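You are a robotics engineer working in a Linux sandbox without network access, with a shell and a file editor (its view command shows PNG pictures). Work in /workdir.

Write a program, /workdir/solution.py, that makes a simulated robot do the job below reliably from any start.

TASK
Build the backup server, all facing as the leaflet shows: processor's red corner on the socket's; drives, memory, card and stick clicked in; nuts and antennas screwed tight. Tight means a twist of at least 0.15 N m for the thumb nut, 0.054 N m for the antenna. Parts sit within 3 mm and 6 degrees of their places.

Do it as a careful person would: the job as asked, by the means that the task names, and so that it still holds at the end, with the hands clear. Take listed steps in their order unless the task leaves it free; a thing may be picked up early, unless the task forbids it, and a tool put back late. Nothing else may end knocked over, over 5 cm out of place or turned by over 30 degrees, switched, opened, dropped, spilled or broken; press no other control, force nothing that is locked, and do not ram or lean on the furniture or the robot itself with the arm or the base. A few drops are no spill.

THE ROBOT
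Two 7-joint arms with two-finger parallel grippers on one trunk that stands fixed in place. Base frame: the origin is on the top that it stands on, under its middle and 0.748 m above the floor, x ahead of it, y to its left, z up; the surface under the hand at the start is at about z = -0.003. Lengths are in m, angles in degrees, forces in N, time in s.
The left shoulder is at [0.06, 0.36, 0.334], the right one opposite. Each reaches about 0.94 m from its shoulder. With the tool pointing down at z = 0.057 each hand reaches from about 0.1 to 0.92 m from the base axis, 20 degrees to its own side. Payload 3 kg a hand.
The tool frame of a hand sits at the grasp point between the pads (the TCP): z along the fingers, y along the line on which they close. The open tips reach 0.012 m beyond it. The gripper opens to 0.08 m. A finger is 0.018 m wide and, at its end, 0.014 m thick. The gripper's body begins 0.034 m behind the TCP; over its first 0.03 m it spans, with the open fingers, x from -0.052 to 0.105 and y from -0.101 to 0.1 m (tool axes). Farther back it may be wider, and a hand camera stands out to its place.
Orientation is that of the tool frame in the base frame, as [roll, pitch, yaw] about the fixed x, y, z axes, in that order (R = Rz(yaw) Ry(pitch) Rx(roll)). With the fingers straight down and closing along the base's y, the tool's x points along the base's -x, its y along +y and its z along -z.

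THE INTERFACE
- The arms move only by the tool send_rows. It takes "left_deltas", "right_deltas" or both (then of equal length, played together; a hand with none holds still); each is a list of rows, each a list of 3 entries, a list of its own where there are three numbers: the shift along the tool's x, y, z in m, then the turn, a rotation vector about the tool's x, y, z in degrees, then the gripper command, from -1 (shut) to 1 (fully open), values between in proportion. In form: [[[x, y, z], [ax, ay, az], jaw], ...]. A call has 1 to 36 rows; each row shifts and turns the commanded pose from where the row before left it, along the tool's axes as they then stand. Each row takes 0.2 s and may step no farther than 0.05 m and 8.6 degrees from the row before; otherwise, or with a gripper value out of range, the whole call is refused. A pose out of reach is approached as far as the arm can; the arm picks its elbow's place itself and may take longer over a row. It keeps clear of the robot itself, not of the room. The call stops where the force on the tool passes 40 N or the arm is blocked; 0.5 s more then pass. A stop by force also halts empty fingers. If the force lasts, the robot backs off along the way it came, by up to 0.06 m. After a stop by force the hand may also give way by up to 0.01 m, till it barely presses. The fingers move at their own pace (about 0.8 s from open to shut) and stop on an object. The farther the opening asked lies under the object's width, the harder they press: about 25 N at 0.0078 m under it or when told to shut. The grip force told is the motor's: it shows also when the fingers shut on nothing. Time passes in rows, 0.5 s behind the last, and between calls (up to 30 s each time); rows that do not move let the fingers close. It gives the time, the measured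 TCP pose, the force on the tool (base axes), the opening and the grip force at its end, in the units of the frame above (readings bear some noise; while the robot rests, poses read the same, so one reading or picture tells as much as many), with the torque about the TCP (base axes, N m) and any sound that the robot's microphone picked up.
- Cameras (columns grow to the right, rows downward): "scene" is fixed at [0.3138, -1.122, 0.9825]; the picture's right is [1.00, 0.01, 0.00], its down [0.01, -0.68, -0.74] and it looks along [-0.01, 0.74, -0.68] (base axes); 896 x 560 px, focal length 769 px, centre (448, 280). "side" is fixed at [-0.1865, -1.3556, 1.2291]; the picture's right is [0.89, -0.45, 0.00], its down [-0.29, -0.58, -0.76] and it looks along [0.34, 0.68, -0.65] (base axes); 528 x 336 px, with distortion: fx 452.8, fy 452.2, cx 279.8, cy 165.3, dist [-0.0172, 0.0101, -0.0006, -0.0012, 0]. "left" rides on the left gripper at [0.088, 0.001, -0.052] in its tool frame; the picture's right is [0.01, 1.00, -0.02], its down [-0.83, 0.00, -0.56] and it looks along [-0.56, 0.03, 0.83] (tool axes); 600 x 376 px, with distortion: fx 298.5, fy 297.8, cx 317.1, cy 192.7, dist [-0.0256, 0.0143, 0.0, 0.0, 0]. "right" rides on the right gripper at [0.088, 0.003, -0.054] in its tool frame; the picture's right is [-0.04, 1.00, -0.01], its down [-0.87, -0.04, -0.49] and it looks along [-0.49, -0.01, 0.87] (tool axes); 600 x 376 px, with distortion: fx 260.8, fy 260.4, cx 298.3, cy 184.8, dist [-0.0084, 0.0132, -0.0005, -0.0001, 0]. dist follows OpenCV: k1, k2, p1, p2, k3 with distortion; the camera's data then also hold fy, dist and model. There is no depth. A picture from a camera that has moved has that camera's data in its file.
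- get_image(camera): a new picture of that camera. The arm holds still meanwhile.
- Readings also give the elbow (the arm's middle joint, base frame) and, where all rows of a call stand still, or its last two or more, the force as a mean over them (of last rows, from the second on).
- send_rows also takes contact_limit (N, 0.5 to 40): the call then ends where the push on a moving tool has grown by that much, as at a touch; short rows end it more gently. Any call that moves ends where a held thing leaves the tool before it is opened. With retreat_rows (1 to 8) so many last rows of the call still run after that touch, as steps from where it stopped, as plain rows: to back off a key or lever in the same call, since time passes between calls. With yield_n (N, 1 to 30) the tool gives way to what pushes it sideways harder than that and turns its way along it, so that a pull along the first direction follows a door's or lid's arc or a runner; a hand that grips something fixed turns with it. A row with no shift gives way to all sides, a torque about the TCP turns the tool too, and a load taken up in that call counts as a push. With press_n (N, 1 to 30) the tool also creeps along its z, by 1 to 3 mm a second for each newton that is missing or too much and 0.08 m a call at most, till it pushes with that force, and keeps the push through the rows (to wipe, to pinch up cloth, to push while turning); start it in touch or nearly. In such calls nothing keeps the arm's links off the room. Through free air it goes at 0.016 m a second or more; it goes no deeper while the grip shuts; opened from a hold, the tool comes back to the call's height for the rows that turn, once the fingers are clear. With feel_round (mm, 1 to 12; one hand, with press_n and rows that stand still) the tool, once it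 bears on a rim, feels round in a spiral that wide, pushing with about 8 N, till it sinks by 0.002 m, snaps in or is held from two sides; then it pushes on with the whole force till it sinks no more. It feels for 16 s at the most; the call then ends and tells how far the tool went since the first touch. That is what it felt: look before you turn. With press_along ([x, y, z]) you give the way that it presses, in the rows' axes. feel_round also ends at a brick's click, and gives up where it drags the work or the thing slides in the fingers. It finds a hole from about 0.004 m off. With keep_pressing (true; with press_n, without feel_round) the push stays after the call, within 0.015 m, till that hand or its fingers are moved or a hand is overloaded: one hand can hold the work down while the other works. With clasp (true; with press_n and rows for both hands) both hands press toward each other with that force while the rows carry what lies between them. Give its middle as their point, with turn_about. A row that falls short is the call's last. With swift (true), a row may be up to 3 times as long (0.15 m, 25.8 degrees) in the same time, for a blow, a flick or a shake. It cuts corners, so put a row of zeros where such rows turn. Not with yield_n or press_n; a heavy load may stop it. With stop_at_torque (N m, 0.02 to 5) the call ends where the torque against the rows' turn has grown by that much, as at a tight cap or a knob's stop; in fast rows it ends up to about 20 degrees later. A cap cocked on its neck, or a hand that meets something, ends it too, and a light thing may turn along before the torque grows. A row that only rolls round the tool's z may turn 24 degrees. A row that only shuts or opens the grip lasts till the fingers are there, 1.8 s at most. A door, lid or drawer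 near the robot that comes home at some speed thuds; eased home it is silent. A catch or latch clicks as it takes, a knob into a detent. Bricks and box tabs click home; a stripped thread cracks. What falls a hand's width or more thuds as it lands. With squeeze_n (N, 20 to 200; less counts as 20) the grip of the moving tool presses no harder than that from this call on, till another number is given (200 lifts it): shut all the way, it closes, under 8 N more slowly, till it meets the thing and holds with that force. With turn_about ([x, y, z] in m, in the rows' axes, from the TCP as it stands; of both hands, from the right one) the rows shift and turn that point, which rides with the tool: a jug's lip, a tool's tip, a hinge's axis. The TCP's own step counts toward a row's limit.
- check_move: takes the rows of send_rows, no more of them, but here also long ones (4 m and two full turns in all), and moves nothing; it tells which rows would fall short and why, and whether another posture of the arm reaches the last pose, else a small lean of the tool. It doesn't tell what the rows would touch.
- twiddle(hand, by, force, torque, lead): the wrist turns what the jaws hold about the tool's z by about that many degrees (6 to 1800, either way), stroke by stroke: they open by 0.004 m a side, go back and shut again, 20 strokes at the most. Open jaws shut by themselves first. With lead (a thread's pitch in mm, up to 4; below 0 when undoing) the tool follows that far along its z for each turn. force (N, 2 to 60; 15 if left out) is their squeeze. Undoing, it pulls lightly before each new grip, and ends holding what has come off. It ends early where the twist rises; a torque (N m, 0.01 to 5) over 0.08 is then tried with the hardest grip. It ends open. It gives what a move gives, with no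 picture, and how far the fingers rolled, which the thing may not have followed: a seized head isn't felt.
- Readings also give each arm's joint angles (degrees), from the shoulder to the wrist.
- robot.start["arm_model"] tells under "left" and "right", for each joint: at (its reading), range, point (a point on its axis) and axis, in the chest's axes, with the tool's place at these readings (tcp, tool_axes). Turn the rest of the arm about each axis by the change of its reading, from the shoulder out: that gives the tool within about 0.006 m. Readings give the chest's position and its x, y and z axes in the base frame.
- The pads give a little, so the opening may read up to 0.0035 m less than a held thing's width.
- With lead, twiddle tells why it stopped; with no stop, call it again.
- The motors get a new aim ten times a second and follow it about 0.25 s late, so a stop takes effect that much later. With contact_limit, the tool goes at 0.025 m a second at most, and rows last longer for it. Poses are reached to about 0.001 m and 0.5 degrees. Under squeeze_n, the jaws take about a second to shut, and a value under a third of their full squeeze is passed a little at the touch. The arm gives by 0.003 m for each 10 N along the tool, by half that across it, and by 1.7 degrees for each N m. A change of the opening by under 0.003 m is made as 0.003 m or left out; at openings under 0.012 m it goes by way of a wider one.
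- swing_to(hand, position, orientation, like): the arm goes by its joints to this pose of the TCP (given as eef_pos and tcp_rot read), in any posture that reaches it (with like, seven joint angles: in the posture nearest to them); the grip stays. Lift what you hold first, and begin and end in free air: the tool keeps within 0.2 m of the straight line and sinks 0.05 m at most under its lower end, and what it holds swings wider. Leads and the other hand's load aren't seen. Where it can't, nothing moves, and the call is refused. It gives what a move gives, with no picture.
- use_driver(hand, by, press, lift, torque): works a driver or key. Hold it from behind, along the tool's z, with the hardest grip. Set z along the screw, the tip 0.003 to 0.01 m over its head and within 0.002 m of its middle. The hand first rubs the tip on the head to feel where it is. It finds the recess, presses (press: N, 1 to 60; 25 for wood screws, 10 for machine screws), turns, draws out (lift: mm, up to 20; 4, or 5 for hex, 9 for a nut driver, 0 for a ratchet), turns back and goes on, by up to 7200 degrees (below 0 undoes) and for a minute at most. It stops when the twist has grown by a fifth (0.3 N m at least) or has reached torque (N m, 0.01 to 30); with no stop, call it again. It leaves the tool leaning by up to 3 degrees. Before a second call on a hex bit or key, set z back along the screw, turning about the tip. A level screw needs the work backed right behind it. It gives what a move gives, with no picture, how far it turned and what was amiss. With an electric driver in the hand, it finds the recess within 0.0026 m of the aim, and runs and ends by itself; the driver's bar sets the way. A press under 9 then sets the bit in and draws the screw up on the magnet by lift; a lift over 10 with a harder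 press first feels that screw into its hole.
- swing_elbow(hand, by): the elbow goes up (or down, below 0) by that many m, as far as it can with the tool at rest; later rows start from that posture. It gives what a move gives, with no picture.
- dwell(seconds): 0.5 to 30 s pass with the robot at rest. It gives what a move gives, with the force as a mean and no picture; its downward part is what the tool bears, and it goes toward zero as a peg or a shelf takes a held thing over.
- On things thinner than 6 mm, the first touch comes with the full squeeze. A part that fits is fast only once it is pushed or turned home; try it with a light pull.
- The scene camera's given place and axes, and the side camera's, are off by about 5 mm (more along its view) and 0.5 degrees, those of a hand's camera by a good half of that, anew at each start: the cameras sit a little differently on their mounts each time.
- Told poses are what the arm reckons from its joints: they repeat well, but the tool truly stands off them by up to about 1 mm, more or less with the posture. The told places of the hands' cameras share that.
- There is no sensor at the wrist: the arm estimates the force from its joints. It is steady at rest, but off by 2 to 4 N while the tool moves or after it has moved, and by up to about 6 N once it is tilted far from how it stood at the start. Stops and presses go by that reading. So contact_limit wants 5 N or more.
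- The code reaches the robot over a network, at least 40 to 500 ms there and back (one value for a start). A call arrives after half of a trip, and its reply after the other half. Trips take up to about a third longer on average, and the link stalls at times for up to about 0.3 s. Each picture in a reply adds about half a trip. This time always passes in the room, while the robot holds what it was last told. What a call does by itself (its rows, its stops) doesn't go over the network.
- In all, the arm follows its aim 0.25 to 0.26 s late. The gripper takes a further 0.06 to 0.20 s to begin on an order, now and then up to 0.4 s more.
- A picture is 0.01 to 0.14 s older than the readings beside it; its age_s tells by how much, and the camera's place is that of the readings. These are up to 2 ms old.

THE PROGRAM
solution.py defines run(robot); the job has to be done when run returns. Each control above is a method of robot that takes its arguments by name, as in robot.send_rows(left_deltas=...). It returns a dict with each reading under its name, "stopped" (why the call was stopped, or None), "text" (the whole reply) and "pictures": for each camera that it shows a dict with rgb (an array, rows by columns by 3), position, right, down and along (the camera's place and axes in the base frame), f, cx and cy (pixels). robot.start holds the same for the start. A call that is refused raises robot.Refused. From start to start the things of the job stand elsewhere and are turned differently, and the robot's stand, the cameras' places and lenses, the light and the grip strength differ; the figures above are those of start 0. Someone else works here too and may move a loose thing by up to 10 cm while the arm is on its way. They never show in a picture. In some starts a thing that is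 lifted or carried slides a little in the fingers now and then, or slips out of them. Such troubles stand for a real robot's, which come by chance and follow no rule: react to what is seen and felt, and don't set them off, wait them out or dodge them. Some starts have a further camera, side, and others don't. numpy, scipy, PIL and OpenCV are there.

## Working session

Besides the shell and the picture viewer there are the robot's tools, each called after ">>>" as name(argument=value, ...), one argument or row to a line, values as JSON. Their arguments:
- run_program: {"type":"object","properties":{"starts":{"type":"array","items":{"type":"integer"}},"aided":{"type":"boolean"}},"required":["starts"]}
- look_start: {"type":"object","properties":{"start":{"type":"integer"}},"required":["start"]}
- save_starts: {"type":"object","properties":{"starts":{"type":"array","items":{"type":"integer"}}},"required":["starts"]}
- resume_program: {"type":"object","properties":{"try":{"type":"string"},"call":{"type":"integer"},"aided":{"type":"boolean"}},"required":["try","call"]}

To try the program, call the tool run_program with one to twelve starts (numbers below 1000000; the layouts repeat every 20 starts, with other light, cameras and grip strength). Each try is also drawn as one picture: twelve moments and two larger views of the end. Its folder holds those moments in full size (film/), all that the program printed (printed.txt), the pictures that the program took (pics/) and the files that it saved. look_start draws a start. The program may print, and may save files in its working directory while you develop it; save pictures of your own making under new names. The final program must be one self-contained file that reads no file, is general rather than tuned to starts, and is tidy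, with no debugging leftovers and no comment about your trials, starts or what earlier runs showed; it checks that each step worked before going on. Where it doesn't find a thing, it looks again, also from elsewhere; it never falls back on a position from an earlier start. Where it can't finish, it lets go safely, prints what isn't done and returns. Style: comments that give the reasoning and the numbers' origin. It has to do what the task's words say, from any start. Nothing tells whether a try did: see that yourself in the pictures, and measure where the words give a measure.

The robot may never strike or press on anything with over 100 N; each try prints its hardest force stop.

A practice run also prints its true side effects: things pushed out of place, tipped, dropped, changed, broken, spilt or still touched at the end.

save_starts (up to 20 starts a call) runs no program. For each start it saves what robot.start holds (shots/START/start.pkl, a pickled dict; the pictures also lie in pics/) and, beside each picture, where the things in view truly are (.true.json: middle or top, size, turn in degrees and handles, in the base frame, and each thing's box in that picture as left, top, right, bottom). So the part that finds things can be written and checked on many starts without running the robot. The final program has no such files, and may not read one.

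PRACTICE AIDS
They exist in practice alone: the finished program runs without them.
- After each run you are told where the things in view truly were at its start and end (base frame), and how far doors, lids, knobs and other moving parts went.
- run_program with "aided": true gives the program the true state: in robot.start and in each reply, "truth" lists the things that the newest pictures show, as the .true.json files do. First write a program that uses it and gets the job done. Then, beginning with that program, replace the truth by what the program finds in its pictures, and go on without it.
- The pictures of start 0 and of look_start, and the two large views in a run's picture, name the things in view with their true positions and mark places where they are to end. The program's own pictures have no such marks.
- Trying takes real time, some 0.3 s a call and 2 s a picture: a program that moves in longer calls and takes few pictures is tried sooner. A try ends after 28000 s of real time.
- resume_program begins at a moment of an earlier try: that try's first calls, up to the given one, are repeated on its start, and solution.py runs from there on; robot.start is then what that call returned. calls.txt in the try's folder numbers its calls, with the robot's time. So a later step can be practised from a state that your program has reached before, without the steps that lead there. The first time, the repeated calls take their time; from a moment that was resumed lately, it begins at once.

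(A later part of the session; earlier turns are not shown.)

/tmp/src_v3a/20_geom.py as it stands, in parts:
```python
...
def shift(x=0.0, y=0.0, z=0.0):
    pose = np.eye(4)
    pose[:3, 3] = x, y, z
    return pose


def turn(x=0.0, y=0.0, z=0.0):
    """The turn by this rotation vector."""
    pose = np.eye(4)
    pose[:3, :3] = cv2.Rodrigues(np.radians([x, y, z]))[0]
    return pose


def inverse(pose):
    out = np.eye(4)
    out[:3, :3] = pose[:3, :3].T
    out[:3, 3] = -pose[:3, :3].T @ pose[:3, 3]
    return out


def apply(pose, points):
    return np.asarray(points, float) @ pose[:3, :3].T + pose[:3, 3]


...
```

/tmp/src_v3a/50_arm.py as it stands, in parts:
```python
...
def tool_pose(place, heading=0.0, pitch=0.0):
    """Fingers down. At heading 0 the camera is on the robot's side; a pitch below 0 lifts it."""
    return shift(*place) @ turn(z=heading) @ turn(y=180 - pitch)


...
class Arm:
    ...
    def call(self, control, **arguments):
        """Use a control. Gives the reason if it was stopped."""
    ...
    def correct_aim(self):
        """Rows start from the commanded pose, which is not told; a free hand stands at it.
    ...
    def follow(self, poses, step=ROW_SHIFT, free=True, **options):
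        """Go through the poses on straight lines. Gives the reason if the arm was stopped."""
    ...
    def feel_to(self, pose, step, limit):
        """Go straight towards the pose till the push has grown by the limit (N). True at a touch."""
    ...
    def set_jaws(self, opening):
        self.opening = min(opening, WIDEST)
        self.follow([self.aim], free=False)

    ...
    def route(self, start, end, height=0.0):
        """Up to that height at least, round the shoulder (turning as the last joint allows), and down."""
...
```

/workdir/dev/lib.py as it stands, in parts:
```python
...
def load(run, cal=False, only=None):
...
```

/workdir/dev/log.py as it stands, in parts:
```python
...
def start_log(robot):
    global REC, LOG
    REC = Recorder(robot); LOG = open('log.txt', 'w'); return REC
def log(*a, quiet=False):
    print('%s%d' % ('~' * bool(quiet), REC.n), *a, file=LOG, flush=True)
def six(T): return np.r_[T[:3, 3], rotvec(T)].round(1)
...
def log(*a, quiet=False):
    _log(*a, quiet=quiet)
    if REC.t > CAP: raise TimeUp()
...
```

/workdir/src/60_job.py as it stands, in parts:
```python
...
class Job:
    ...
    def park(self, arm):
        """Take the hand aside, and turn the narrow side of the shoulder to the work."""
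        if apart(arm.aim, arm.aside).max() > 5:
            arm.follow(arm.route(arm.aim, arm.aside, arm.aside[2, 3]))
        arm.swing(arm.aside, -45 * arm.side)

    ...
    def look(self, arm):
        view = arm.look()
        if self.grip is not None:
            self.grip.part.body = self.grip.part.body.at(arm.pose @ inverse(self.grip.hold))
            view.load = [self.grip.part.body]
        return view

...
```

```bash
cd /workdir && sed -n 88,121p runs/020_start56/log.txt | cut -c1-200; cat dev/e10.py | head -40; cat dev/rec.py dev/build.sh
```

```text
324 == thumb nut [390. 147.   6.] 511s
~324   option (23, np.float64(16.7)) left w 22 lean 0 along 0
~332   located 2 [-0.5  0.6  0.2  0.   0.  -2.1] 0.5 0.27 0 [ 0.6 -0.7  0.4] y0 t0 
~335   pre 0.63 [ 0.6 -0.7  0.4] y0 t0
337   width 19.5 22.5 42.5 [-0.1  1.3  0.4]
~340   server 1 [ 0.1 -0.2 -0.1 -0.  -0.   0.1] 0.62
~342   server 2 [-0.   0.1  0.   0.   0.  -0.1] 0.51
~344   entered 1 [-0.4 -0.1 -6.1]
347   pushed 3 (np.float64(4.9), 1) (np.float64(4.8), 4) (np.float64(4.8), 7) [0.6 2.3] [ 0.  -0.   4.8 -0.2 -0.  -0.4] 
349   twiddle [  0.1   0.5   2.7  -1.   -0.2 178.6] 30.8   1080.0
350   twiddle [  3.4  11.9   1.7  -0.3   0.5 177.6] 31.2   900.0
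351   twiddle [   3.5   17.8   -0.6   -0.4   -0.5 -135.3] 30.0 the twist at the wrist rose to the torqu  509.0
353 == thumb nut [501. 172.   6.] 730s
~353   option (19, np.float64(16.6)) left w 22 lean 0 along 0
~361   located 2 [ 0.2  0.3  0.2  0.   0.  -2.1] 0.54 0.27 0 [-0.7 -0.   0.4] y0 t0 
~364   pre 0.67 [-0.7 -0.   0.4] y0 t0
~366   width 19.9 21.5 41.8 [ 0.8 -0.4  0.3]
369   server 1 [-3.8  3.4 -0.1  0.   0.  -1.2] 0.23
387   SERVER AGAIN [267.  -25.4  -9.1   0.    0.  -16.3] [np.float64(0.46), np.float64(0.62)]
387   TROUBLE the server is not where it was
388 == thumb nut [398. -39. 259.] 771s
~390   server 1 [-0.2  0.   0.2  0.   0.   0. ] 0.64
~392   server 2 [-0.1 -0.1  0.   0.   0.  -0. ] 0.56
~394   entered 1 [ 0.3  0.  -3.1]
397   pushed 3 (np.float64(7.6), 3) (np.float64(7.8), 4) (np.float64(7.7), 7) [-1.2  2.7] [-0.3 -0.3  7.7 -0.1  0.1 -0.2] 
399   twiddle [   0.1    0.3   11.    -0.5    0.1 -140.3] 32.0   1040.0
400   twiddle [  -0.3   -0.4   14.7   -0.7    0.3 -140.2] 30.8   900.0
401   twiddle [   0.5    0.2   16.7   -0.2    0.3 -140.7] 29.6   900.0
402   STOP the grip shut on nothing None [215. -45.  93.]
402   twiddle [ 0.6 -1.6 19.3 -0.5  0.6 38.9] 0.0 the grip shut on nothing  360.0
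402   TROUBLE the grip shut on nothing
~411   server 2 [ 0.2 -0.1 -0.5  0.   0.   0. ] 0.56
411   seated [-3.   0.8 19.6] 1.1 0.28 true [0.3 0.9 8.1] y0 t8
411 == thumb nut [211. -45.  83.] 1019s

import re
def run(robot):
    robot = start_log(robot); job = Job(robot); L, R = job.arms
    for arm in job.arms: arm.follow([shift(z=max(340 - arm.aim[2, 3], 0)) @ arm.aim])
    job.park(L); job.park(R)
    def at(b, r, z): return np.r_[R.shoulder[:2] + r * np.array([np.cos(np.radians(b)), np.sin(np.radians(b))]), z]
    for z in (45, 125):
        for h in (0, 90, 180, 270):
            out = []
            for r in range(130, 300, 20):
                way = R.route(R.aim, tool_pose(at(10, r, z), 10 + h), 200)
                t = robot.check_move(right_deltas=R.rows(way[::-1][::3][::-1], R.aim)[0])['text']
                out.append('ok' if 'every row' in t else '-' if 'no clear posture' in t or 'no posture' in t else 'P'); last = t if out[-1] == 'P' else None
                if last and not hasattr(run, 's'): run.s = 1; log(last)
            log('own', z, h, *out)
    L.follow(L.route(L.aim, tool_pose((380, 0, 340), -45), 340))
    aside = tool_pose((260, -690, 340), -60)
    for q1 in (-58, 0, 30, 55):
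        R.call('swing_to', hand='right', position=(aside[:3, 3] / 1000).tolist(), orientation=Rotation.from_matrix(aside[:3, :3]).as_euler('xyz', degrees=True).tolist(), like=[q1, -20, -59 - q1, 140, 0, 60, 0])
        log('right', R.reply['right_joint angles'], R.reply['right_elbow'], R.reply['stopped'])
        for z, h in ((45, 180), (125, 180), (45, 90), (125, 90)):
            out = []
            for b in (-15, 10, 30, 50, 75):
                rs = range(330, 80, -10); tools = [tool_pose(at(b, r, z), b + h) for r in rs]
                way = L.route(L.aim, tools[0], 200)[::-1][::5][::-1][-10:]
                t = robot.check_move(left_deltas=L.rows(way + tools, L.aim)[0])
                bad = t.get('left hand would fall short'); m = re.match(r'row ([\d, to-]+)\((.*)', str(bad))
                if not hasattr(run, 't'): run.t = 1; log(bad)
                nums = [int(x) - len(way) - 1 for x in re.findall(r'\d+', m[1])] if m else []
                good = [rs[i] for i in range(len(rs)) if i not in nums and i < max(nums, default=99)]
                out.append('%s%s' % (min(good, default=0), 'a' if 'other arm' in str(bad) else 'b' if 'body' in str(bad) else '?'))
            log('far', z, h, *out)

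import pickle as _pk, time as _time
class Recorder:
    def __init__(self, robot):
        self._r = robot; self.Refused = robot.Refused; self.start = robot.start; self._f = open('rec.pk', 'wb'); self.n = 0; self.t = 0; self.truth = robot.start.get('truth')
        self._save('start', {}, robot.start)
    def _save(self, name, kw, rep):
        if isinstance(rep, dict): rep = {**rep, 'pictures': {c: {k: v for k, v in p.items() if k != 'rgb'} for c, p in rep.get('pictures', {}).items()}}
        _pk.dump((name, kw, rep), self._f); self._f.flush()
    def __getattr__(self, name):
        def f(**kw):
            try: rep = getattr(self._r, name)(**kw)
            except self._r.Refused as e:
                self._save(name, kw, 'REFUSED ' + str(e)); raise
            self._save(name, kw, rep); self.n += 1; self.t = rep.get('time', self.t)
            if rep.get('truth'): self.truth = rep['truth']
            return rep
        return f
#!/bin/bash
cd /workdir/dev; cat ../src/*.py "$@" > ../solution.py; python3 -m py_compile ../solution.py
```

```bash
cd /workdir && cat > dev/txt.py <<'E'
import sys,pickle
run=sys.argv[1]; want=[int(a) for a in sys.argv[2:]]
f=open('/workdir/runs/%s/rec.pk'%run,'rb'); n=-1
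while n<max(want):
    name,kw,r=pickle.load(f)
    if not isinstance(r,dict): continue
    n+=1
    if n in want:
        h=kw.get('hand') or ('left' if 'left_deltas' in kw else 'right'); o='right' if h=='left' else 'left'
        print(n,name,{k:v for k,v in r.items() if k not in('text','pictures','truth','arm_model') and not k.startswith(o) and not k.startswith('chest')})
E
python3 dev/txt.py 020_start59 442 443 444; python3 dev/txt.py 020_start56 351; sed -n 345,350p runs/020_start56/calls.txt | cut -c1-150
```

```text
442 send_rows {'stopped': None, 'time': 711.6, 'left_eef_pos': [0.2365, -0.0173, 0.0845], 'left_tcp_rot': [179.9, 0.1, 82.0], 'left_force': [-0.9, 0.7, 0.8], 'left_ft_torque': [-0.11, -0.09, -0.05], 'left_gripper_width': 0.0195, 'left_grasp_force': 35.0, 'left_joint angles': [63.9, 9.4, 0.9, 152.9, -0.5, 17.6, -32.7], 'left_elbow': [0.117, 0.2401, 0.6321], "left joints allow a turn about the tool's z of": [220.0, -200.0]}
443 twiddle {'stopped': None, 'time': 773.8, 'left_eef_pos': [0.2361, -0.0167, 0.0791], 'left_tcp_rot': [-179.8, 0.0, -118.8], 'left_force': [0.7, -0.8, -0.2], 'left_mean force': [0.62, -0.68, -0.04], 'left_ft_torque': [-0.02, 0.15, -0.01], 'left_gripper_width': 0.0317, 'left_grasp_force': 0.2, 'left_joint angles': [-6.8, 27.3, 62.1, 148.5, -55.6, 29.5, -194.6], 'left_elbow': [0.2469, 0.3089, 0.5971], 'fingers rolled': 1100.0, 'strokes': 7}
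444 twiddle {'stopped': None, 'time': 835.6, 'left_eef_pos': [0.2394, -0.0119, 0.0753], 'left_tcp_rot': [-179.7, 0.2, -119.8], 'left_force': [-0.7, 0.1, 1.2], 'left_mean force': [-0.68, 0.86, 0.55], 'left_ft_torque': [-0.02, 0.05, 0.0], 'left_gripper_width': 0.0314, 'left_grasp_force': 0.2, 'left_joint angles': [-10.9, 31.9, 64.7, 148.1, -62.3, 32.9, -192.0], 'left_elbow': [0.2669, 0.324, 0.5839], 'fingers rolled': 900.0, 'strokes': 6}
351 twiddle {'stopped': 'the twist at the wrist rose to the torque asked for', 'time': 726.9, 'left_eef_pos': [0.1478, -0.0287, 0.0729], 'left_tcp_rot': [180.0, -0.5, -86.9], 'left_force': [1.1, 1.6, -0.7], 'left_mean force': [1.01, 1.7, -0.74], 'left_ft_torque': [-0.16, 0.14, -0.05], 'left_gripper_width': 0.03, 'left_grasp_force': 0.1, 'left_joint angles': [1.5, 29.2, 64.0, 150.8, -61.9, 29.6, -146.2], 'left_elbow': [0.2441, 0.2809, 0.592], 'fingers rolled': 509.0, 'strokes': 6}
345 543.1 s send_rows
346 544.0 s send_rows
347 545.0 s send_rows
348 545.9 s send_rows
349 610.0 s twiddle
350 669.6 s twiddle
```

```bash
cd /workdir && cat > dev/ent.py <<'E'
import sys,re,collections
d=collections.defaultdict(list)
for run in sys.argv[1:]:
    k=None
    for l in open(run+'/log.txt'):
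        m=re.match(r'~?\d+ == ([a-z ]+) ',l)
        if m: k=m[1]
        m=re.match(r'~?\d+ +entered (\d+) (.*)',l)
        if m:
            hs=[x.split()[-1] for x in re.findall(r'\[([^\]]*)\]',m[2])]
            d[k].append(hs[-1]+('(%s:%s)'%(m[1],','.join(hs[:-1])) if len(hs)>1 else ''))
for k,v in d.items(): print(k,*v)
E
python3 dev/ent.py runs/020_*
```

```text
processor -2.7 0.(7:0.2,0.1) -3.2 -3.2 -2.9
memory module -2.5 -2.4(21:-1.9,-1.7) -2.5(9:-2.4,-2.3) -2.6(6:-2.3,-2.) -1.(29:-2.3,-2.3) -2.5(2:-2.4) -2.1(11:-1.9,-2.1) -2.7(3:-2.3,-2.3) -2.7(4:-2.4,-2.5) -2.8 -2.(10:-2.1,-2.4) -2.5(6:-2.3,-2.4)
network card -2.6(7:-2.3,-2.5) -2.6 -2.2(8:-2.4,-2.2) -2.6(2:-2.4) -1.7(5:-1.7,-1.7)
heat sink -5.8 -5.4 -5. -5.5 -5.5 -5.4
cooling fan -5. -5.3 -5.3 -5.6 -5.6 -5.4
thumb nut -5.4 -6.3 -5. -4.9 -5.4 -5.2 -6.1 -3.1 -5.9
antenna -5.4 -5.4 -5.5 -5.5 -5.4 -5.4 -4.8 -4.5 -5.8 -5.2
boot stick -4.2(5:-0.2,0.) -4.4 -3.7 -4.8 -3.9(2:0.1)
hard drive -5.5 -5.8 -5.2 -4.9(2:-0.6) -5.7 -5.2 -5.3 -5.1 -5.2 -5.3 -5.9 -5.2(4:-0.8,-0.3) -5.6 -5.3 -5.7 -5.1 -5.5 -5.5 -5.9 -5.6 -5.6(4:-0.8,-0.6) -5.5 -5.7
coin cell -5.2 -5.3 -5.7 -5.8 -5.4
```

```bash
cd /workdir && cat src/20_geom.py | sed -n 1,209p | grep -v '^\s*$' | grep -n "def \|class " | cut -c1-120; sed -n 150,275p src/45_find.py
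```

```text
5:def shift(x=0.0, y=0.0, z=0.0):
9:def turn(x=0.0, y=0.0, z=0.0):
14:def inverse(pose):
19:def apply(pose, points):
21:def rotvec(pose):
23:def nudged(pose, step, about):
26:def apart(one, other):
30:def yaw_of(pose):
32:def lean_of(pose):
34:def wrap(angle, period=360.0):
36:def length(vector):
38:def unit(vector):
40:def oblong(x, y, dx, dy, z):
42:def ring(x, y, diameter, z, corners=24):
45:class Piece:
49:    def __init__(self, lower, upper, edges='tsb', at=np.eye(4)):
57:    def lines(self):
69:    def frame(self):
74:    def planes(self):
80:def block(x, y, dx, dy, z0, z1, *more, **named):
82:def rod(x, y, d0, d1, z0, z1, *more, **named):
84:def mark(loop, *more, **named):
86:class Shape:
88:    def __init__(self, pieces, spacing=2.0):
105:    def distance(self, points):
109:    def hides(self, points, eye):
117:class Body:
119:    def __init__(self, shape, pose, scale=1.0):
121:    def at(self, pose):
123:    def spun(self, angle, axis=UP):
126:    def world(self, points):
128:    def local(self, points):
131:    def middle(self):
134:    def corners(self):
137:    def bottom(self):
139:    def hides(self, points, eye):
141:    def distance(self, points):
143:    def gap(self, other):
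        return body
    turned = [body.at(body.pose @ turn(z=angle)) for angle in range(0, 360, 90 if kind is PROCESSOR else 180)]
    faced.note = [round(float(front_shown(kind, one, views, others)), 2) for one in turned] #dev
    return max(turned, key=lambda one: front_shown(kind, one, views, others))


class Part:
    def __init__(self, kind):
        self.kind = kind
        self.body = None            # None while it is not found
        self.last_seen = None       # its place when it was lost
        self.seat = None            # its pose on the server, once it has entered its seat
        self.home = False
        self.passed_over = 0        # how often no hand got at it
        self.missed = []            # the tool's poses at which a grasp has failed

    def sits_at(self, place):
        return self.seat is not None and length(self.seat[:2, 3] / self.body.scale - place) < 8

    def lose(self):
        self.last_seen, self.body, self.seat = self.body.middle, None, None


class Scene:
    """What is known of the things on the table."""

    def __init__(self, shoulders):
        self.server = self.ground = None
        self.table = -np.inf        # its height
        self.fixed = [Body(COLUMN, shift(*shoulder)) for shoulder in shoulders]
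        self.other_hand = []        # while it holds out a part
        self.parts = [Part(kind) for kind in PLAINEST_FIRST for _ in kind.places]
        self.first_views = []
        self.refuted = []           # (kind, place) where a closer look or a grasp found none

    def bodies(self, *but):
        found = [part.body for part in self.parts if part not in but] + [self.server] + self.fixed + self.other_hand
        return [body for body in found if body is not None and body not in but]

    def room(self, bodies, but=None):
        """The least gap to anything. Fingers and parts may go down to the table, the rest stays over the holders."""
        heights = [one.bottom - self.table - (HOLDER_TOP if one.shape in (PALM, CAMERA) else -4) for one in bodies]
        return min(heights + [one.gap(other) for one in bodies for other in self.bodies(but)])

    def seat(self, kind, place, angle):
        return shift(*np.r_[place, kind.floor] * self.server.scale) @ turn(z=kind.yaw + angle)

    def put_server(self, server):
        self.server = server
        for part in self.parts:
            if part.seat is not None:
                part.body = part.body.at(server.pose @ part.seat)

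    def settled(self, body):
        """The body laid level, and on the table, a mat or the pedestal if it is near one of these."""
        axes = body.pose[:3, :3].T
        upmost = max([*axes, *-axes], key=lambda axis: axis[2])
        body = body.spun(np.degrees(np.arccos(min(upmost[2], 1))), unit(np.cross(upmost, UP)))
        over = min(body.bottom - self.table - np.array([0, MAT, PEDESTAL]) * body.scale, key=abs)
        return body.at(shift(z=-over * (abs(over) < 5)) @ body.pose)

    def measure(self, body, views, others, doubt, aslant):
        """The fit of a part that is some `doubt` mm off. Even if it may lie aslant, level is likelier."""
        yaw = 75 * doubt / body.shape.radius
        starts, fits = [body], []
        if aslant:
            for lean in (7, 3):     # its top is what showed its colour, so that stays in place
                top = shift(*body.middle[:2], body.corners[:, 2].max())
                body, score = fit(body, views, leeway_about(top, body, (doubt, doubt, 3, lean, lean, yaw)), others, 100)
            starts, fits = starts + [body], [(body, score - 0.08)]
        return best(fits + [fit(self.settled(start), views, leeway(doubt, 0.4, 0, yaw), others) for start in starts])

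    def credit(self, kind, body, views, known):
        """0 to 1: what else speaks for a find, beside its outline and its colour."""
        credit = 0.6 ** sum(other is kind and length(place - body.middle) < 10 for other, place in self.refuted)
        if kind is PROCESSOR:
            credit *= 0.6 + 0.4 * ramp(front_shown(kind, body, views, known), 0.1, 0.3)
        return credit

    def novelty(self, kind, body, views):
        """0 to 1: whether its colour has come there since the first survey."""
        spots = (body.middle + 0.6 * (body.world(body.shape.frame) - body.middle))[None]
        now, before = (overlay(some, spots, kind.colour)[0].mean() for some in (views, self.first_views))
        return ramp(now - before, 0.03, 0.2)

    def search(self, kind, views, area, known, attitudes, anywhere=False):
        """Parts of that kind in the area, apart from the known bodies, as (body, merit).

        Colour proposes them, and their edges have to bear them out. What has fallen may be
        `anywhere`: aslant, and on top of other things.
        """
        scale, ground = self.server.scale, np.maximum(self.ground, 0.9 * anywhere)
        floors = [0, MAT] + [PEDESTAL] * (kind is PROCESSOR or anywhere) + [28, 40, 54] * anywhere
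        margin = -6 if anywhere else 6 if kind is CELL else -1      # any bluish edge could pass for the cell
        weight, proposed, found = read_map(ground, WORK_AREA, level(area, 0)), [], []
        for floor, attitude in itertools.product(floors, attitudes):
            depths = kind.depths if lean_of(attitude) < 45 else (3 if kind.tight else 1,)
            body = resting(kind, scale, attitude, self.table + floor * scale)
            proposed += guesses(body, kind.colour, depths, views, area, weight)
        if anywhere:
            proposed = [(body, min(contrast, 0.1 + self.novelty(kind, body, views))) for body, contrast in proposed]
        free = (guess for guess in sorted(proposed, key=lambda guess: -guess[1]) if stands_free(guess[0], known, margin))
        for body, contrast in itertools.islice(free, (4 + 2 * len(kind.places)) * min(len(floors), 3)):
            yaws = (0, 45, 90, 135) if kind is CELL else (0,)       # a mere glint may be all of its colour
            body, score = best(self.measure(faced(kind, body.spun(yaw), views, known), views, known, 2.0, anywhere)
                               for yaw in yaws)
            inside = read_map(ground, WORK_AREA, body.middle[None, None]).item()
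            found.append((body, score * np.sqrt(min(contrast / 0.3, 1)) * inside * self.credit(kind, body, views, known)))
            body.note = contrast, score #dev
        return found

    def find_missing(self, views, area, anywhere=False):
        """Look for each part that is not found: standing, then lying, and at last anywhere."""
        for kind in PLAINEST_FIRST:
            stages = [(UPRIGHT, False), (kind.fallen, False)] + [(UPRIGHT + kind.fallen, True)] * anywhere
            found, prior = [], 1.0
            for part in [part for part in self.parts if part.kind is kind and part.body is None]:
                known = self.bodies()
                while stages and best(found)[1] < SURE:
                    more = self.search(kind, views, area, known, *stages.pop(0))
                    found, prior = found + [(body, prior * merit) for body, merit in more], 0.9
                body, merit = best(found)
                if merit > LIKELY:
                    part.body = faced(kind, body, views, known)
                    found = [pair for pair in found if stands_free(pair[0], [body])]
                log('  found', kind.name, round(merit, 2), len(stages), part.body and (np.array(body.note), six(body.pose), true_error(part)), quiet=merit > .45 and not anywhere) #dev
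```

```bash
cd /workdir && ls dev; grep -ln "arm_model" dev/*.py; cat dev/e9.py | head -30; python3 - <<'E'
import pickle
s=pickle.load(open('/workdir/runs/020_start46/rec.pk','rb'))[2]
print([t for t in s['truth'] if 'server' in t['name'] or 'board' in t['name']])
print(pickle.load(open('/workdir/runs/020_start46/cal.pk','rb'))[:2])
print(s['arm_model']['left']['range'], s['arm_model']['right']['range'])
E
```

```text
base0.py
build.sh
chk.py
ck.sh
closeups.py
dry.py
e1.py
e10.py
e2.py
e3.py
e4.py
e5.py
e6.py
e7.py
e8.py
e9.py
ed.py
ent.py
fb2.py
fitboard.py
fitparts.py
geo.py
held.py
ik.py
lg.sh
lib.py
lifts.py
log.py
lr.sh
mont.py
moves.py
pmap.py
pool_board.py
probes.py
pushes.py
raw.py
rec.py
rect.py
rep_find.py
replay.py
scenes.py
slides.py
surveys.py
t.py
t2.py
t_cal.py
t_col.py
t_find.py
t_leaf.py
t_near.py
t_plan.py
tr.py
txt.py
vis0.py
dev/base0.py
dev/ik.py
dev/txt.py

def run(robot):
    robot = start_log(robot)
    arm = Arm(robot, 'right'); arm.opening = 0
    def state(): print(arm.pose[:3, 3].round(1), arm.force, [(t['name'][:4], round(t['centre'][2] * 1e3), t['tilt']) for t in REC.truth if t['name'] != 'backup server'][:6])
    state(); start = arm.aim
    poses = [shift(z=0.6 * k) @ spun(start, 4.5 * np.sin(k * np.pi / 3)) for k in range(1, 25)]
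    for first in range(0, 24, 6):
        arm.follow(poses[first:first + 6], free=False); state()
    arm.follow([shift(z=25) @ start], 5); state()
[{'name': 'backup server', 'centre': [0.297, 0.071, 0.04], 'size': [0.287, 0.178, 0.083], 'yaw': 152.0, 'tilt': 0, 'foot_top_z': [-0.002, 0.081]}]
(array([[-8.86499639e-01, -4.62729284e-01,  1.60365338e-05,
         2.96769549e+02],
       [ 4.62729284e-01, -8.86499639e-01,  4.65996695e-06,
         7.08413249e+01],
       [ 1.20600783e-05,  1.15516328e-05,  1.00000000e+00,
        -2.20096485e+00],
       [ 0.00000000e+00,  0.00000000e+00,  0.00000000e+00,
         1.00000000e+00]]), np.float64(1.0246052689154883))
[[-164.0, 164.0], [-99.0, 99.0], [-164.0, 164.0], [6.0, 174.0], [-164.0, 164.0], [-33.0, 179.0], [-209.0, 119.0]] [[-164.0, 164.0], [-99.0, 99.0], [-164.0, 164.0], [6.0, 174.0], [-164.0, 164.0], [-33.0, 179.0], [-209.0, 119.0]]
```

```bash
cd /workdir && cat > dev/e11.py <<'E'

def run(robot):
    robot = start_log(robot)
    if robot.start['time'] > 5: return screw_test(robot)
    job = Job(robot); L, R = job.arms
    for arm in job.arms: arm.follow([shift(z=max(340 - arm.aim[2, 3], 0)) @ arm.aim])
    job.park(L)
    S = shift(296.77, 70.84, -2.2) @ turn(z=152.44); top = apply(S, np.array([-119, -36, 80]) * 1.0246)
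    R.opening = 37
    for h, pts in ((152.44 - 180, [(26, 0), (30, 0), (34, 0), (38, 0), (44, 0), (50, 0), (34, 12), (34, -12), (34, 30)]), (152.44, [(26, 0), (30, 0), (34, 0), (38, 0), (44, 0), (50, 0), (34, 12), (34, -12), (34, 30)])):
        for i, (dx, dy) in enumerate(pts):
            p = top + S[:3, 0] * -dx + S[:3, 1] * dy
            above = tool_pose(p - (0, 0, 28), h)
            R.follow(R.route(R.aim, above, 0 if i else 260), 6 if i else 20)
            t = R.feel_to(tool_pose(p - (0, 0, 64), h), 1.6, 10)
            log(apply(inverse(R.pose), top).round(1), t, R.force, R.reply['right_ft_torque'])
            R.follow([above], 6)

def screw_test(robot):
    A = Arm(robot, 'left'); A.opening = 0; base = A.aim; z0 = base[2, 3]
    def st(tag): log(tag, six(inverse(shift(*base[:3, 3])) @ A.pose @ inverse(base) @ shift(*base[:3, 3])), round(A.width, 1), A.force, A.reply['left_ft_torque'][2], (A.reply['stopped'] or '')[-60:], A.reply.get('heard') or '', round(REC.t))
    def tr():
        A.look(); log('   ', [(np.array(t['centre']) * 1e3, t['yaw'], t['tilt']) for t in REC.truth if t['name'] == 'backup server' or t['name'] == 'thumb nut' and t['centre'][2] > .04], np.round(A.reply['left_joint angles']))
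    def at(angle, z): return shift(z=z) @ base @ turn(z=angle)
    def roll(a, b, za, zb, step, **kw):
        n = int(np.ceil(abs(b - a) / step))
        rows, aim = A.rows([at(x, z) for x, z in zip(np.linspace(a, b, n + 1)[1:], np.linspace(za, zb, n + 1)[1:])], A.aim)
        s = A.call('send_rows', left_deltas=rows, **kw)
        if not s: A.aim = aim
        return s
    st('start'); tr()
    mid = A.reply['left_joint angles'][6] + 45
    now, z = 0, 0
    for k in range(16):
        A.set_jaws(28); roll(now, mid - 100, z, z, 23); A.correct_aim(); A.set_jaws(0)
        t0 = A.reply['left_ft_torque'][2]
        s = roll(mid - 100, mid + 100, z, z - .45, 20 if k < 8 else 8, stop_at_torque=0.1); z -= .45; now = mid + 100
        st('stroke %d %.2f' % (k, t0))
        if k % 4 == 0 or s: tr()
        if s: break
    for k in range(12):
        A.follow([A.aim @ turn(z=2)] + [A.aim @ turn(z=2)] * 3, free=False); st('more')
        if abs(A.reply['left_ft_torque'][2]) > .4: break
    tr()
E
dev/build.sh rec.py log.py e11.py
```

```text
(no output)
```

>>> run_program(
  starts=[46],
)

```text
start 46: the program ran to its end; ended at 160 s after 61 calls; force stops 0; side effects: the hand isn't clear of server base; picture: runs/021_start46/film.png
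truly, at the start (base frame, m): backup server middle [0.297, 0.071, 0.04], turned 152.0 degrees; coin cell middle [0.235, 0.314, 0.017], turned -14.0 degrees; processor middle [0.31, 0.268, 0.018], turned -11.0 degrees; heat sink middle [0.391, 0.401, 0.021], turned -95.0 degrees; cooling fan middle [0.483, 0.393, 0.012], turned -95.0 degrees; hard drive middle [0.22, -0.206, 0.058], turned -2.0 degrees; hard drive middle [0.254, -0.209, 0.058], turned -5.0 degrees; hard drive middle [0.288, -0.21, 0.058], turned -6.0 degrees; hard drive middle [0.378, -0.204, 0.058], turned -6.0 degrees; memory module middle [0.259, 0.419, 0.023], turned 85.0 degrees; memory module middle [0.291, 0.418, 0.023], turned 87.0 degrees; network card middle [0.194, -0.332, 0.031], turned 175.0 degrees; boot stick middle [0.25, -0.336, 0.033], turned 82.0 degrees; thumb nut middle [0.35, 0.224, 0.015], turned -136.0 degrees; antenna middle [0.431, -0.235, 0.058], turned -85.0 degrees; thumb nut middle [0.44, 0.226, 0.015], turned 21.0 degrees
truly, at the end (base frame, m): backup server middle [0.297, 0.071, 0.04], turned 152.0 degrees; coin cell middle [0.235, 0.314, 0.017], turned -14.0 degrees; processor middle [0.31, 0.268, 0.018], turned -11.0 degrees; heat sink middle [0.391, 0.401, 0.021], turned -95.0 degrees; cooling fan middle [0.483, 0.393, 0.012], turned -95.0 degrees; hard drive middle [0.22, -0.206, 0.058], turned -2.0 degrees; hard drive middle [0.254, -0.209, 0.058], turned -5.0 degrees; hard drive middle [0.288, -0.21, 0.058], turned -6.0 degrees; hard drive middle [0.378, -0.204, 0.058], turned -6.0 degrees; memory module middle [0.259, 0.419, 0.023], turned 85.0 degrees; memory module middle [0.291, 0.418, 0.023], turned 87.0 degrees; network card middle [0.194, -0.332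, 0.031], turned 175.0 degrees; boot stick middle [0.25, -0.336, 0.033], turned 82.0 degrees; thumb nut middle [0.35, 0.224, 0.015], turned -136.0 degrees; antenna middle [0.431, -0.235, 0.058], turned -85.0 degrees; thumb nut middle [0.44, 0.226, 0.015], turned 21.0 degrees
```

>>> resume_program(
  try="020_start56",
  call=348,
  aided=true,
)

```text
start 56: the program ran to its end; ended at 576 s after 25 calls; force stops 0; side effects: server nut0 is still touched; picture: runs/022_start56/film.png
truly, at the start (base frame, m): backup server middle [0.268, -0.037, 0.03], turned -12.0 degrees; processor middle [0.325, 0.184, 0.01], turned -5.0 degrees; heat sink middle [0.398, 0.307, 0.012], turned -95.0 degrees; cooling fan middle [0.484, 0.3, 0.005], turned -95.0 degrees; hard drive middle [0.224, -0.301, 0.047], turned -5.0 degrees; hard drive middle [0.272, -0.304, 0.047], turned -5.0 degrees; hard drive middle [0.301, -0.299, 0.047], turned -7.0 degrees; hard drive middle [0.352, -0.293, 0.047], turned -2.0 degrees; memory module middle [0.258, 0.333, 0.014], turned 72.0 degrees; memory module middle [0.343, 0.312, 0.014], turned 82.0 degrees; network card middle [0.217, -0.42, 0.022], turned 175.0 degrees; boot stick middle [0.304, -0.421, 0.024], turned 90.0 degrees; thumb nut middle [0.39, 0.147, 0.007], turned -104.0 degrees; antenna middle [0.415, -0.33, 0.047], turned -77.0 degrees; thumb nut middle [0.501, 0.171, 0.007], turned 66.0 degrees; antenna middle [0.431, -0.413, 0.047], turned 175.0 degrees
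truly, at the end (base frame, m): backup server middle [0.268, -0.037, 0.03], turned -12.0 degrees; coin cell middle [0.248, -0.081, 0.021], turned 169.0 degrees; processor middle [0.184, -0.054, 0.016], turned -12.0 degrees; heat sink middle [0.184, -0.054, 0.032], turned 169.0 degrees; cooling fan middle [0.184, -0.055, 0.051], turned 168.0 degrees; hard drive middle [0.225, -0.3, 0.047], turned -5.0 degrees; hard drive middle [0.272, -0.304, 0.047], turned -5.0 degrees; hard drive middle [0.301, -0.299, 0.047], turned -7.0 degrees; hard drive middle [0.352, -0.293, 0.047], turned -2.0 degrees; memory module middle [0.201, 0.03, 0.028], turned -11.0 degrees; memory module middle [0.195, 0.002, 0.027], turned -11.0 degrees; network card middle [0.266, 0.003, 0.036], turned -12.0 degrees; boot stick middle [0.305, -0.421, 0.024], turned 90.0 degrees; thumb nut middle [0.15, -0.048, 0.068], turned -117.0 degrees; antenna middle [0.415, -0.329, 0.047], turned -77.0 degrees; thumb nut middle [0.501, 0.171, 0.007], turned 66.0 degrees
```

```bash
cd /workdir && cat runs/021_start46/log.txt | cut -c1-120; cat runs/022_start56/log.txt | sed 's/array//g' | cut -c1-200
```

```text
8 [ 26.5  -0.6 -52.6] True [-0.4 -0.4  0.3] [0.1, 0.03, 0.05]
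11 [ 29.6  -0.5 -52.8] True [-0.6  0.   0. ] [0.02, -0.07, 0.16]
14 [ 34.3  -0.2 -63.4] False [0.  0.4 1.9] [-0.15, 0.06, 0.18]
17 [ 38.3   0.1 -63.9] False [0.  0.1 2.3] [0.0, -0.08, 0.29]
20 [ 44.5   0.1 -64.2] False [-0.3 -0.9  1.4] [0.08, -0.06, 0.07]
23 [ 49.8   0.4 -64.5] False [ 0.  -0.3  1.1] [0.04, 0.09, 0.26]
26 [ 34.3  11.7 -63.9] False [ 0.6 -0.7  1.4] [0.09, -0.03, 0.15]
29 [ 33.9 -12.3 -63.5] False [0.  0.1 1. ] [-0.02, -0.14, 0.0]
32 [ 34.6  30.7 -63.6] False [0.6 0.1 0.3] [0.16, 0.14, 0.08]
36 [-25.4   0.4 -52.8] True [ 0.8 -0.6  0.4] [-0.07, 0.06, -0.01]
39 [-29.7   0.3 -43.7] True [-1.4 -0.6  1.7] [-0.03, -0.2, 0.19]
42 [-34.2  -0.1 -43.5] True [ 0.  -0.6  0.5] [0.05, 0.01, 0.1]
45 [-38.1   0.1 -43.9] True [-0.3 -0.5  0.4] [0.06, 0.03, 0.06]
48 [-44.6   0.4 -43.7] True [-0.7  0.3  0.3] [-0.11, -0.11, 0.04]
51 [-50.3   0.1 -43.6] True [-0.7 -0.3  0.6] [0.02, -0.1, -0.04]
54 [-34.4 -11.7 -43.9] True [-1.1 -0.5  0.6] [-0.02, -0.02, 0.02]
57 [-33.6  12.8 -43.8] True [-0.9 -0.9  0.7] [0.0, -0.13, 0.11]
60 [-33.8 -29.9 -63.7] False [1.3 0.  0.3] [-0.05, 0.05, 0.14]
1 start [ 0. -0.  0.  0.  0.  0.] 18.7 [ 1.3 -0.3  0.4] -0.25   0
2     [(([268., -37.,  30.]), -12.0, 0), (([150., -48.,  69.]), -157.0, 0)] [110.  13. -29. 152.  20.  18. -69.]
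6 stroke 0 0.05 [ -0.1   0.3  -0.8  -0.1  -0.  -76.5] 18.7 [1.6 0.4 0.7] -0.09   553
7     [(([268., -37.,  30.]), -12.0, 0), (([150., -48.,  69.]), -4.0, 0)] [  92.   11.  -13.  152.    9.   17. -138.]
11 stroke 1 -0.10 [ 0.   0.1 -0.9 -0.   0.2 34.7] 19.9 [1.2 2.2 0. ] 0.0 the amount asked; the commanded pose is now the measured one  560
12     [(([268., -37.,  30.]), -12.0, 0), (([150., -48.,  68.]), -93.0, 0)] [116.  14. -33. 152.  25.  18. -38.]
13 more [ 0.   0.1 -1.  -0.   0.2 32.2] 19.9 [ 1.3  0.  -0.3] -0.04   562
14 more [ 0.   0.1 -1.   0.   0.2 30.4] 19.9 [ 0.9 -0.6  0.3] -0.03   563
15 more [-0.   0.1 -1.   0.   0.2 28.4] 19.9 [ 1.4 -0.2  0.5] -0.11   564
16 more [ 0.   0.1 -1.   0.   0.2 26.5] 19.9 [ 1.7 -0.5 -0.2] -0.09   566
17 more [ 0.   0.1 -1.   0.   0.2 24.5] 19.9 [2.2 0.3 0. ] -0.1   567
18 more [ 0.   0.1 -1.   0.   0.2 22.2] 19.9 [ 1.3  1.1 -0.6] -0.07   568
19 more [ 0.   0.1 -1.   0.   0.2 20.5] 19.9 [ 0.9  1.7 -0.1] 0.02   570
20 more [ 0.   0.1 -1.   0.   0.2 18.3] 19.9 [1.1 0.9 1.2] 0.03   571
21 more [ 0.   0.1 -1.   0.   0.2 16.6] 19.9 [0.4 0.9 0.9] -0.03   572
22 more [ 0.   0.1 -1.   0.   0.2 14.6] 19.9 [0.  0.7 1. ] 0.06   574
23 more [ 0.   0.1 -1.   0.   0.2 12.3] 19.9 [-0.3  0.3  1. ] 0.05   575
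24 more [ 0.   0.1 -1.   0.   0.2 10.6] 19.9 [-0.1  0.   0.7] 0.1   576
25     [(([268., -37.,  30.]), -12.0, 0), (([150., -48.,  68.]), -117.0, 0)] [109.  13. -28. 152.  20.  18. -59.]
```

```bash
cd /workdir
cat > dev/e12.py <<'E'

def run(robot):
    robot = start_log(robot)
    A = Arm(robot, 'left'); A.opening = 0; base = A.aim; last = [None]
    def st(tag):
        A.look(); s = [t for t in REC.truth if t['name'] == 'backup server'][0]; n = [t for t in REC.truth if t['name'] == 'thumb nut' and t['centre'][2] > .04][0]
        log(tag, (A.pose - base)[:3, 3].round(1), round(A.width, 1), A.force, A.reply['left_ft_torque'][2], (A.reply['stopped'] or '')[:40], A.reply.get('heard') or '', A.reply.get('fingers rolled') or '', '%ds' % REC.t,
            'S', *(np.array(s['centre'][:2]) * 1e3).round(), s['yaw'], 'N', round(n['centre'][2] * 1e3), last[0] and (last[0] - n['yaw']) % 360, n['tilt']); last[0] = n['yaw']
    def at(angle, z): return shift(z=z) @ base @ turn(z=angle)
    def roll(a, b, za, zb, step, **kw):
        n = int(np.ceil(abs(b - a) / step))
        rows, aim = A.rows([at(x, z) for x, z in zip(np.linspace(a, b, n + 1)[1:], np.linspace(za, zb, n + 1)[1:])], A.aim)
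        s = A.call('send_rows', left_deltas=rows, **kw)
        if not s: A.aim = aim
        return s
    st('start')
    mid = A.reply['left_joint angles'][6] + 45
    now, z = 0, 0
    for k in range(18):
        A.set_jaws(28); roll(now, mid - 90, z, z, 23, squeeze_n=20); A.correct_aim(); A.set_jaws(0)
        s = roll(mid - 90, mid + 90, z, max(z - .4, -5.5), 20); z = max(z - .4, -5.5); now = mid + 90
        st('%d %d' % (k, A.reply['left_grasp_force']))
E
dev/build.sh rec.py log.py e12.py
```

```text
(no output)
```

>>> resume_program(
  try="020_start56",
  call=348,
  aided=true,
)

```text
start 56: the program ran to its end; ended at 681 s after 92 calls; force stops 0; side effects: server nut0 is still touched; picture: runs/023_start56/film.png
truly, at the start (base frame, m): backup server middle [0.268, -0.037, 0.03], turned -12.0 degrees; processor middle [0.325, 0.184, 0.01], turned -5.0 degrees; heat sink middle [0.398, 0.307, 0.012], turned -95.0 degrees; cooling fan middle [0.484, 0.3, 0.005], turned -95.0 degrees; hard drive middle [0.224, -0.301, 0.047], turned -5.0 degrees; hard drive middle [0.272, -0.304, 0.047], turned -5.0 degrees; hard drive middle [0.301, -0.299, 0.047], turned -7.0 degrees; hard drive middle [0.352, -0.293, 0.047], turned -2.0 degrees; memory module middle [0.258, 0.333, 0.014], turned 72.0 degrees; memory module middle [0.343, 0.312, 0.014], turned 82.0 degrees; network card middle [0.217, -0.42, 0.022], turned 175.0 degrees; boot stick middle [0.304, -0.421, 0.024], turned 90.0 degrees; thumb nut middle [0.39, 0.147, 0.007], turned -104.0 degrees; antenna middle [0.415, -0.33, 0.047], turned -77.0 degrees; thumb nut middle [0.501, 0.171, 0.007], turned 66.0 degrees; antenna middle [0.431, -0.413, 0.047], turned 175.0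 degrees
truly, at the end (base frame, m): backup server middle [0.268, -0.036, 0.03], turned -12.0 degrees; heat sink middle [0.184, -0.053, 0.032], turned 169.0 degrees; cooling fan middle [0.183, -0.054, 0.054], turned 168.0 degrees; hard drive middle [0.225, -0.3, 0.047], turned -5.0 degrees; hard drive middle [0.272, -0.304, 0.047], turned -5.0 degrees; hard drive middle [0.301, -0.299, 0.047], turned -7.0 degrees; hard drive middle [0.352, -0.293, 0.047], turned -2.0 degrees; memory module middle [0.201, 0.03, 0.028], turned -12.0 degrees; memory module middle [0.195, 0.002, 0.027], turned -12.0 degrees; network card middle [0.266, 0.003, 0.036], turned -12.0 degrees; boot stick middle [0.305, -0.421, 0.024], turned 90.0 degrees; thumb nut middle [0.149, -0.047, 0.064], turned 145.0 degrees; antenna middle [0.415, -0.329, 0.047], turned -77.0 degrees; thumb nut middle [0.501, 0.171, 0.007], turned 66.0 degrees; antenna middle [0.431, -0.413, 0.047], turned 175.0 degrees; drive board middle [0.33, -0.366, 0.005], turned -95.0 degrees
```

```bash
cd /workdir && cat runs/023_start56/log.txt | cut -c1-200
```

```text
2 start [0. 0. 0.] 18.7 [ 1.3 -0.3  0.4] -0.25    0s S 268.0 -37.0 -12.0 N 69 None 0
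7 0 20 [-0.2  0.2 -0.5] 20.3 [ 0.9 -1.3  0. ] -0.04    552s S 268.0 -37.0 -12.0 N 69 181.0 0
12 1 19 [-0.3  0.3 -1. ] 20.3 [-1.5  1.6 -0.3] -0.02    559s S 268.0 -37.0 -12.0 N 68 180.0 0
17 2 20 [-0.1  0.4 -1.4] 20.3 [-1.1  2.8  1.1] -0.14    567s S 268.0 -37.0 -12.0 N 68 181.0 0
22 3 20 [-0.8  0.4 -1.8] 20.3 [-2.8  0.9  0.7] 0.01    574s S 268.0 -37.0 -12.0 N 67 181.0 0
27 4 19 [-0.4  0.4 -2.3] 20.3 [-0.8  2.2 -0.3] -0.01    582s S 268.0 -37.0 -12.0 N 67 181.0 0
32 5 20 [ 0.   0.2 -2.8] 20.3 [ 1.9  0.  -0.1] -0.06    589s S 268.0 -37.0 -12.0 N 67 180.0 0
37 6 20 [ 0.   0.4 -3.1] 20.3 [ 1.2  0.8 -0.7] 0.0    596s S 268.0 -37.0 -12.0 N 66 181.0 0
42 7 19 [-0.4  0.4 -3.6] 20.3 [ 1.  -0.1  0.3] 0.02    603s S 268.0 -37.0 -12.0 N 66 180.0 0
47 8 20 [-0.6  0.5 -3.6] 20.3 [-1.1  2.9  1.2] 0.04    611s S 268.0 -37.0 -12.0 N 66 181.0 0
52 9 19 [-0.4  0.3 -4.1] 20.3 [-1.8  3.1 -0.2] 0.02    617s S 268.0 -37.0 -12.0 N 65 181.0 0
57 10 20 [ 0.   0.2 -4.4] 19.9 [ 2.1  1.3 -1.4] -0.09    625s S 268.0 -37.0 -12.0 N 65 181.0 0
62 11 20 [ 0.   0.5 -5.1] 19.9 [ 0.3  0.1 -1.5] -0.07    633s S 268.0 -36.0 -12.0 N 64 181.0 0
67 12 19 [-0.5  0.7 -5.1] 19.9 [-1.8  1.7 -0.2] -0.04    642s S 268.0 -36.0 -12.0 N 64 181.0 0
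72 13 19 [-0.3  0.7 -5.4] 19.5 [-1.2  3.7 -1.4] -0.11    649s S 268.0 -36.0 -12.0 N 64 149.0 0
77 14 20 [-0.4  0.3 -5.7] 19.5 [-2.6  2.5  0.2] -0.16    657s S 268.0 -37.0 -12.0 N 64 45.0 0
82 15 19 [-0.3  0.6 -5.8] 20.3 [-2.   2.8 -0.1] -0.14    666s S 268.0 -36.0 -12.0 N 64 9.0 0
87 16 19 [-0.2  0.7 -5.6] 20.3 [ 0.2  0.2 -0.1] 0.04    672s S 268.0 -36.0 -12.0 N 64 6.0 0
92 17 21 [-0.2  0.8 -5.8] 19.5 [ 1.9  4.3 -0.8] -0.07    680s S 268.0 -36.0 -12.0 N 64 19.0 0
```

```bash
cd /workdir && cat > dev/trk.py <<'E'
import sys,pickle,numpy as np
run,a,b=sys.argv[1],int(sys.argv[2]),int(sys.argv[3]); names=sys.argv[4:]
f=open('/workdir/runs/%s/rec.pk'%run,'rb'); n=-1; last=None
while n<b:
    try: name,kw,r=pickle.load(f)
    except EOFError: break
    if not isinstance(r,dict): continue
    n+=1
    if n<a or not r.get('truth'): continue
    S=[t for t in r['truth'] if t['name']=='backup server']
    if not S: continue
    S=S[0]; c,s=np.cos(np.radians(S['yaw'])),np.sin(np.radians(S['yaw'])); out=[]
    for t in r['truth']:
        d=(np.array(t['centre'])-S['centre'])*1e3
        if any(x in t['name'] for x in names) and np.hypot(*d[:2])<150: out.append('%s %d %d %d t%d'%(t['name'][-3:],c*d[0]+s*d[1],c*d[1]-s*d[0],round(d[2]),t['tilt']))
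    key=[o.split()[3:] for o in out]
    if out and key!=last: print(n,S['yaw'],' | '.join(out)); last=key
E
for s in "45 560 800" "48 500 600" "51 360 600" "59 410 470"; do set -- $s; echo == $1; python3 dev/trk.py 020_start$1 $2 $3 fan nut | head -9; done;  python3 dev/trk.py 023_start56 0 100 fan nut
```

```text
== 45
560 175.0 fan -77 -32 122 t0 | nut -40 -122 -23 t0
562 175.0 fan -77 -32 59 t0 | nut -40 -122 -23 t0
564 175.0 fan -77 -32 53 t0 | nut -40 -122 -23 t0
565 175.0 fan -78 -32 37 t0 | nut -40 -122 -23 t0
566 175.0 fan -78 -32 30 t0 | nut -40 -122 -23 t0
567 175.0 fan -78 -32 21 t0 | nut -40 -122 -23 t0
585 175.0 fan -78 -32 21 t0 | nut -111 -32 125 t0 | nut -40 -122 -23 t0
587 175.0 fan -78 -32 21 t0 | nut -111 -32 60 t0 | nut -40 -122 -23 t0
589 175.0 fan -78 -32 21 t0 | nut -111 -32 54 t0 | nut -40 -122 -23 t0
== 48
506 178.0 fan -86 -37 118 t0
507 178.0 fan -86 -37 119 t0
508 178.0 fan -86 -36 63 t0
510 178.0 fan -86 -37 58 t0
511 178.0 fan -86 -36 42 t0
512 178.0 fan -86 -36 32 t0
513 178.0 fan -86 -36 23 t0
531 178.0 fan -86 -36 23 t0 | nut -123 -36 120 t0
533 178.0 fan -86 -36 23 t0 | nut -124 -37 64 t0
== 51
360 -25.0 fan -77 -32 58 t0
362 -25.0 fan -78 -33 53 t0
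363 -25.0 fan -78 -32 37 t0
364 -25.0 fan -77 -31 31 t0
365 -25.0 fan -77 -32 20 t0
490 -25.0 fan -77 -31 20 t0 | nut -44 -32 125 t0
492 -25.0 fan -77 -31 20 t0 | nut -43 -32 61 t0
494 -25.0 fan -77 -31 20 t0 | nut -44 -32 56 t0
495 -25.0 fan -77 -31 20 t0 | nut -44 -32 40 t0
== 59
410 -68.0 fan -81 -35 60 t1
412 -68.0 fan -82 -35 54 t1
413 -68.0 fan -82 -34 39 t1
414 -68.0 fan -82 -34 31 t1
415 -68.0 fan -81 -35 21 t0
417 -68.0 fan -81 -35 22 t0
433 -68.0 fan -81 -35 22 t0 | nut -116 -34 122 t0
434 -68.0 fan -81 -35 22 t0 | nut -116 -34 123 t0
435 -68.0 fan -81 -35 22 t0 | nut -116 -34 62 t0
0 -12.0 fan -78 -35 21 t0 | nut -113 -35 39 t0
11 -12.0 fan -78 -34 21 t0 | nut -113 -34 38 t0
21 -12.0 fan -78 -34 21 t0 | nut -113 -34 37 t0
36 -12.0 fan -78 -34 21 t0 | nut -113 -34 36 t0
51 -12.0 fan -78 -34 21 t0 | nut -113 -34 35 t0
61 -12.0 fan -78 -35 21 t1 | nut -113 -35 34 t0
66 -12.0 fan -79 -35 23 t4 | nut -113 -35 34 t0
71 -12.0 fan -79 -35 24 t7 | nut -113 -35 34 t0
76 -12.0 fan -79 -34 24 t8 | nut -113 -34 34 t0
```

```bash
cd /workdir
for s in "45 594 800" "48 540 800" "51 499 600" "59 442 470"; do set -- $s; echo == $1; python3 dev/trk.py 020_start$1 $2 $3 fan nut | grep -v " 1[0-9][0-9] t\| [56][0-9] t" | head -12; done
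```

```text
== 45
594 175.0 fan -78 -31 21 t0 | nut -111 -32 38 t0 | nut -40 -121 -23 t0
595 175.0 fan -78 -31 21 t0 | nut -111 -32 36 t0 | nut -40 -121 -23 t0
596 175.0 fan -76 -33 21 t0 | nut -110 -34 34 t0 | nut -40 -120 -23 t0
609 176.0 fan -77 -31 21 t0 | nut -111 -31 34 t0
655 176.0 fan -77 -32 21 t0 | nut -110 -32 34 t0 | nut -43 -33 38 t0
660 176.0 fan -77 -32 21 t0 | nut -110 -32 34 t0 | nut -43 -33 36 t0
661 176.0 fan -77 -32 21 t0 | nut -110 -32 34 t0 | nut -43 -33 34 t0
662 176.0 fan -77 -32 20 t1 | nut -110 -32 34 t0 | nut -43 -33 33 t0
== 48
540 178.0 fan -86 -37 23 t0 | nut -123 -37 44 t0
541 178.0 fan -86 -37 23 t0 | nut -123 -37 41 t0
542 178.0 fan -86 -37 23 t0 | nut -123 -37 39 t0
543 178.0 fan -87 -37 25 t5 | nut -124 -37 37 t0
544 178.0 fan -87 -37 25 t6 | nut -124 -37 37 t0
566 178.0 fan -87 -38 25 t5 | nut -124 -37 37 t0 | nut -49 -37 44 t0
568 178.0 fan -87 -38 25 t6 | nut -124 -37 37 t0 | nut -49 -37 44 t0
569 178.0 fan -87 -38 25 t5 | nut -124 -37 37 t0 | nut -49 -37 44 t0
571 178.0 fan -87 -38 24 t3 | nut -124 -38 37 t0 | nut -49 -37 41 t0
572 178.0 fan -87 -38 24 t2 | nut -124 -38 37 t0 | nut -49 -37 40 t0
== 51
499 -26.0 fan -76 -34 20 t0 | nut -43 -34 39 t0
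500 -26.0 fan -77 -33 20 t0 | nut -43 -33 38 t0
501 -26.0 fan -77 -33 20 t0 | nut -43 -33 36 t0
503 -26.0 fan -77 -33 20 t0 | nut -44 -33 35 t0
504 -26.0 fan -77 -32 20 t0 | nut -44 -33 34 t0
505 -26.0 fan -77 -33 22 t5 | nut -44 -33 33 t0
506 -26.0 fan -77 -33 23 t5 | nut -44 -33 33 t0
507 -26.0 fan -77 -33 22 t5 | nut -44 -33 33 t0
521 -26.0 fan -77 -33 23 t6 | nut -44 -33 33 t0
525 -26.0 fan -77 -33 23 t7 | nut -44 -33 33 t0
561 -26.0 fan -77 -33 23 t8 | nut -44 -33 33 t0
== 59
442 -68.0 fan -81 -35 22 t0 | nut -115 -35 40 t0
443 -68.0 fan -82 -34 22 t0 | nut -115 -36 38 t0
444 -69.0 fan -81 -35 22 t0 | nut -116 -35 36 t0
445 -70.0 fan -81 -34 23 t4 | nut -116 -34 34 t0
```

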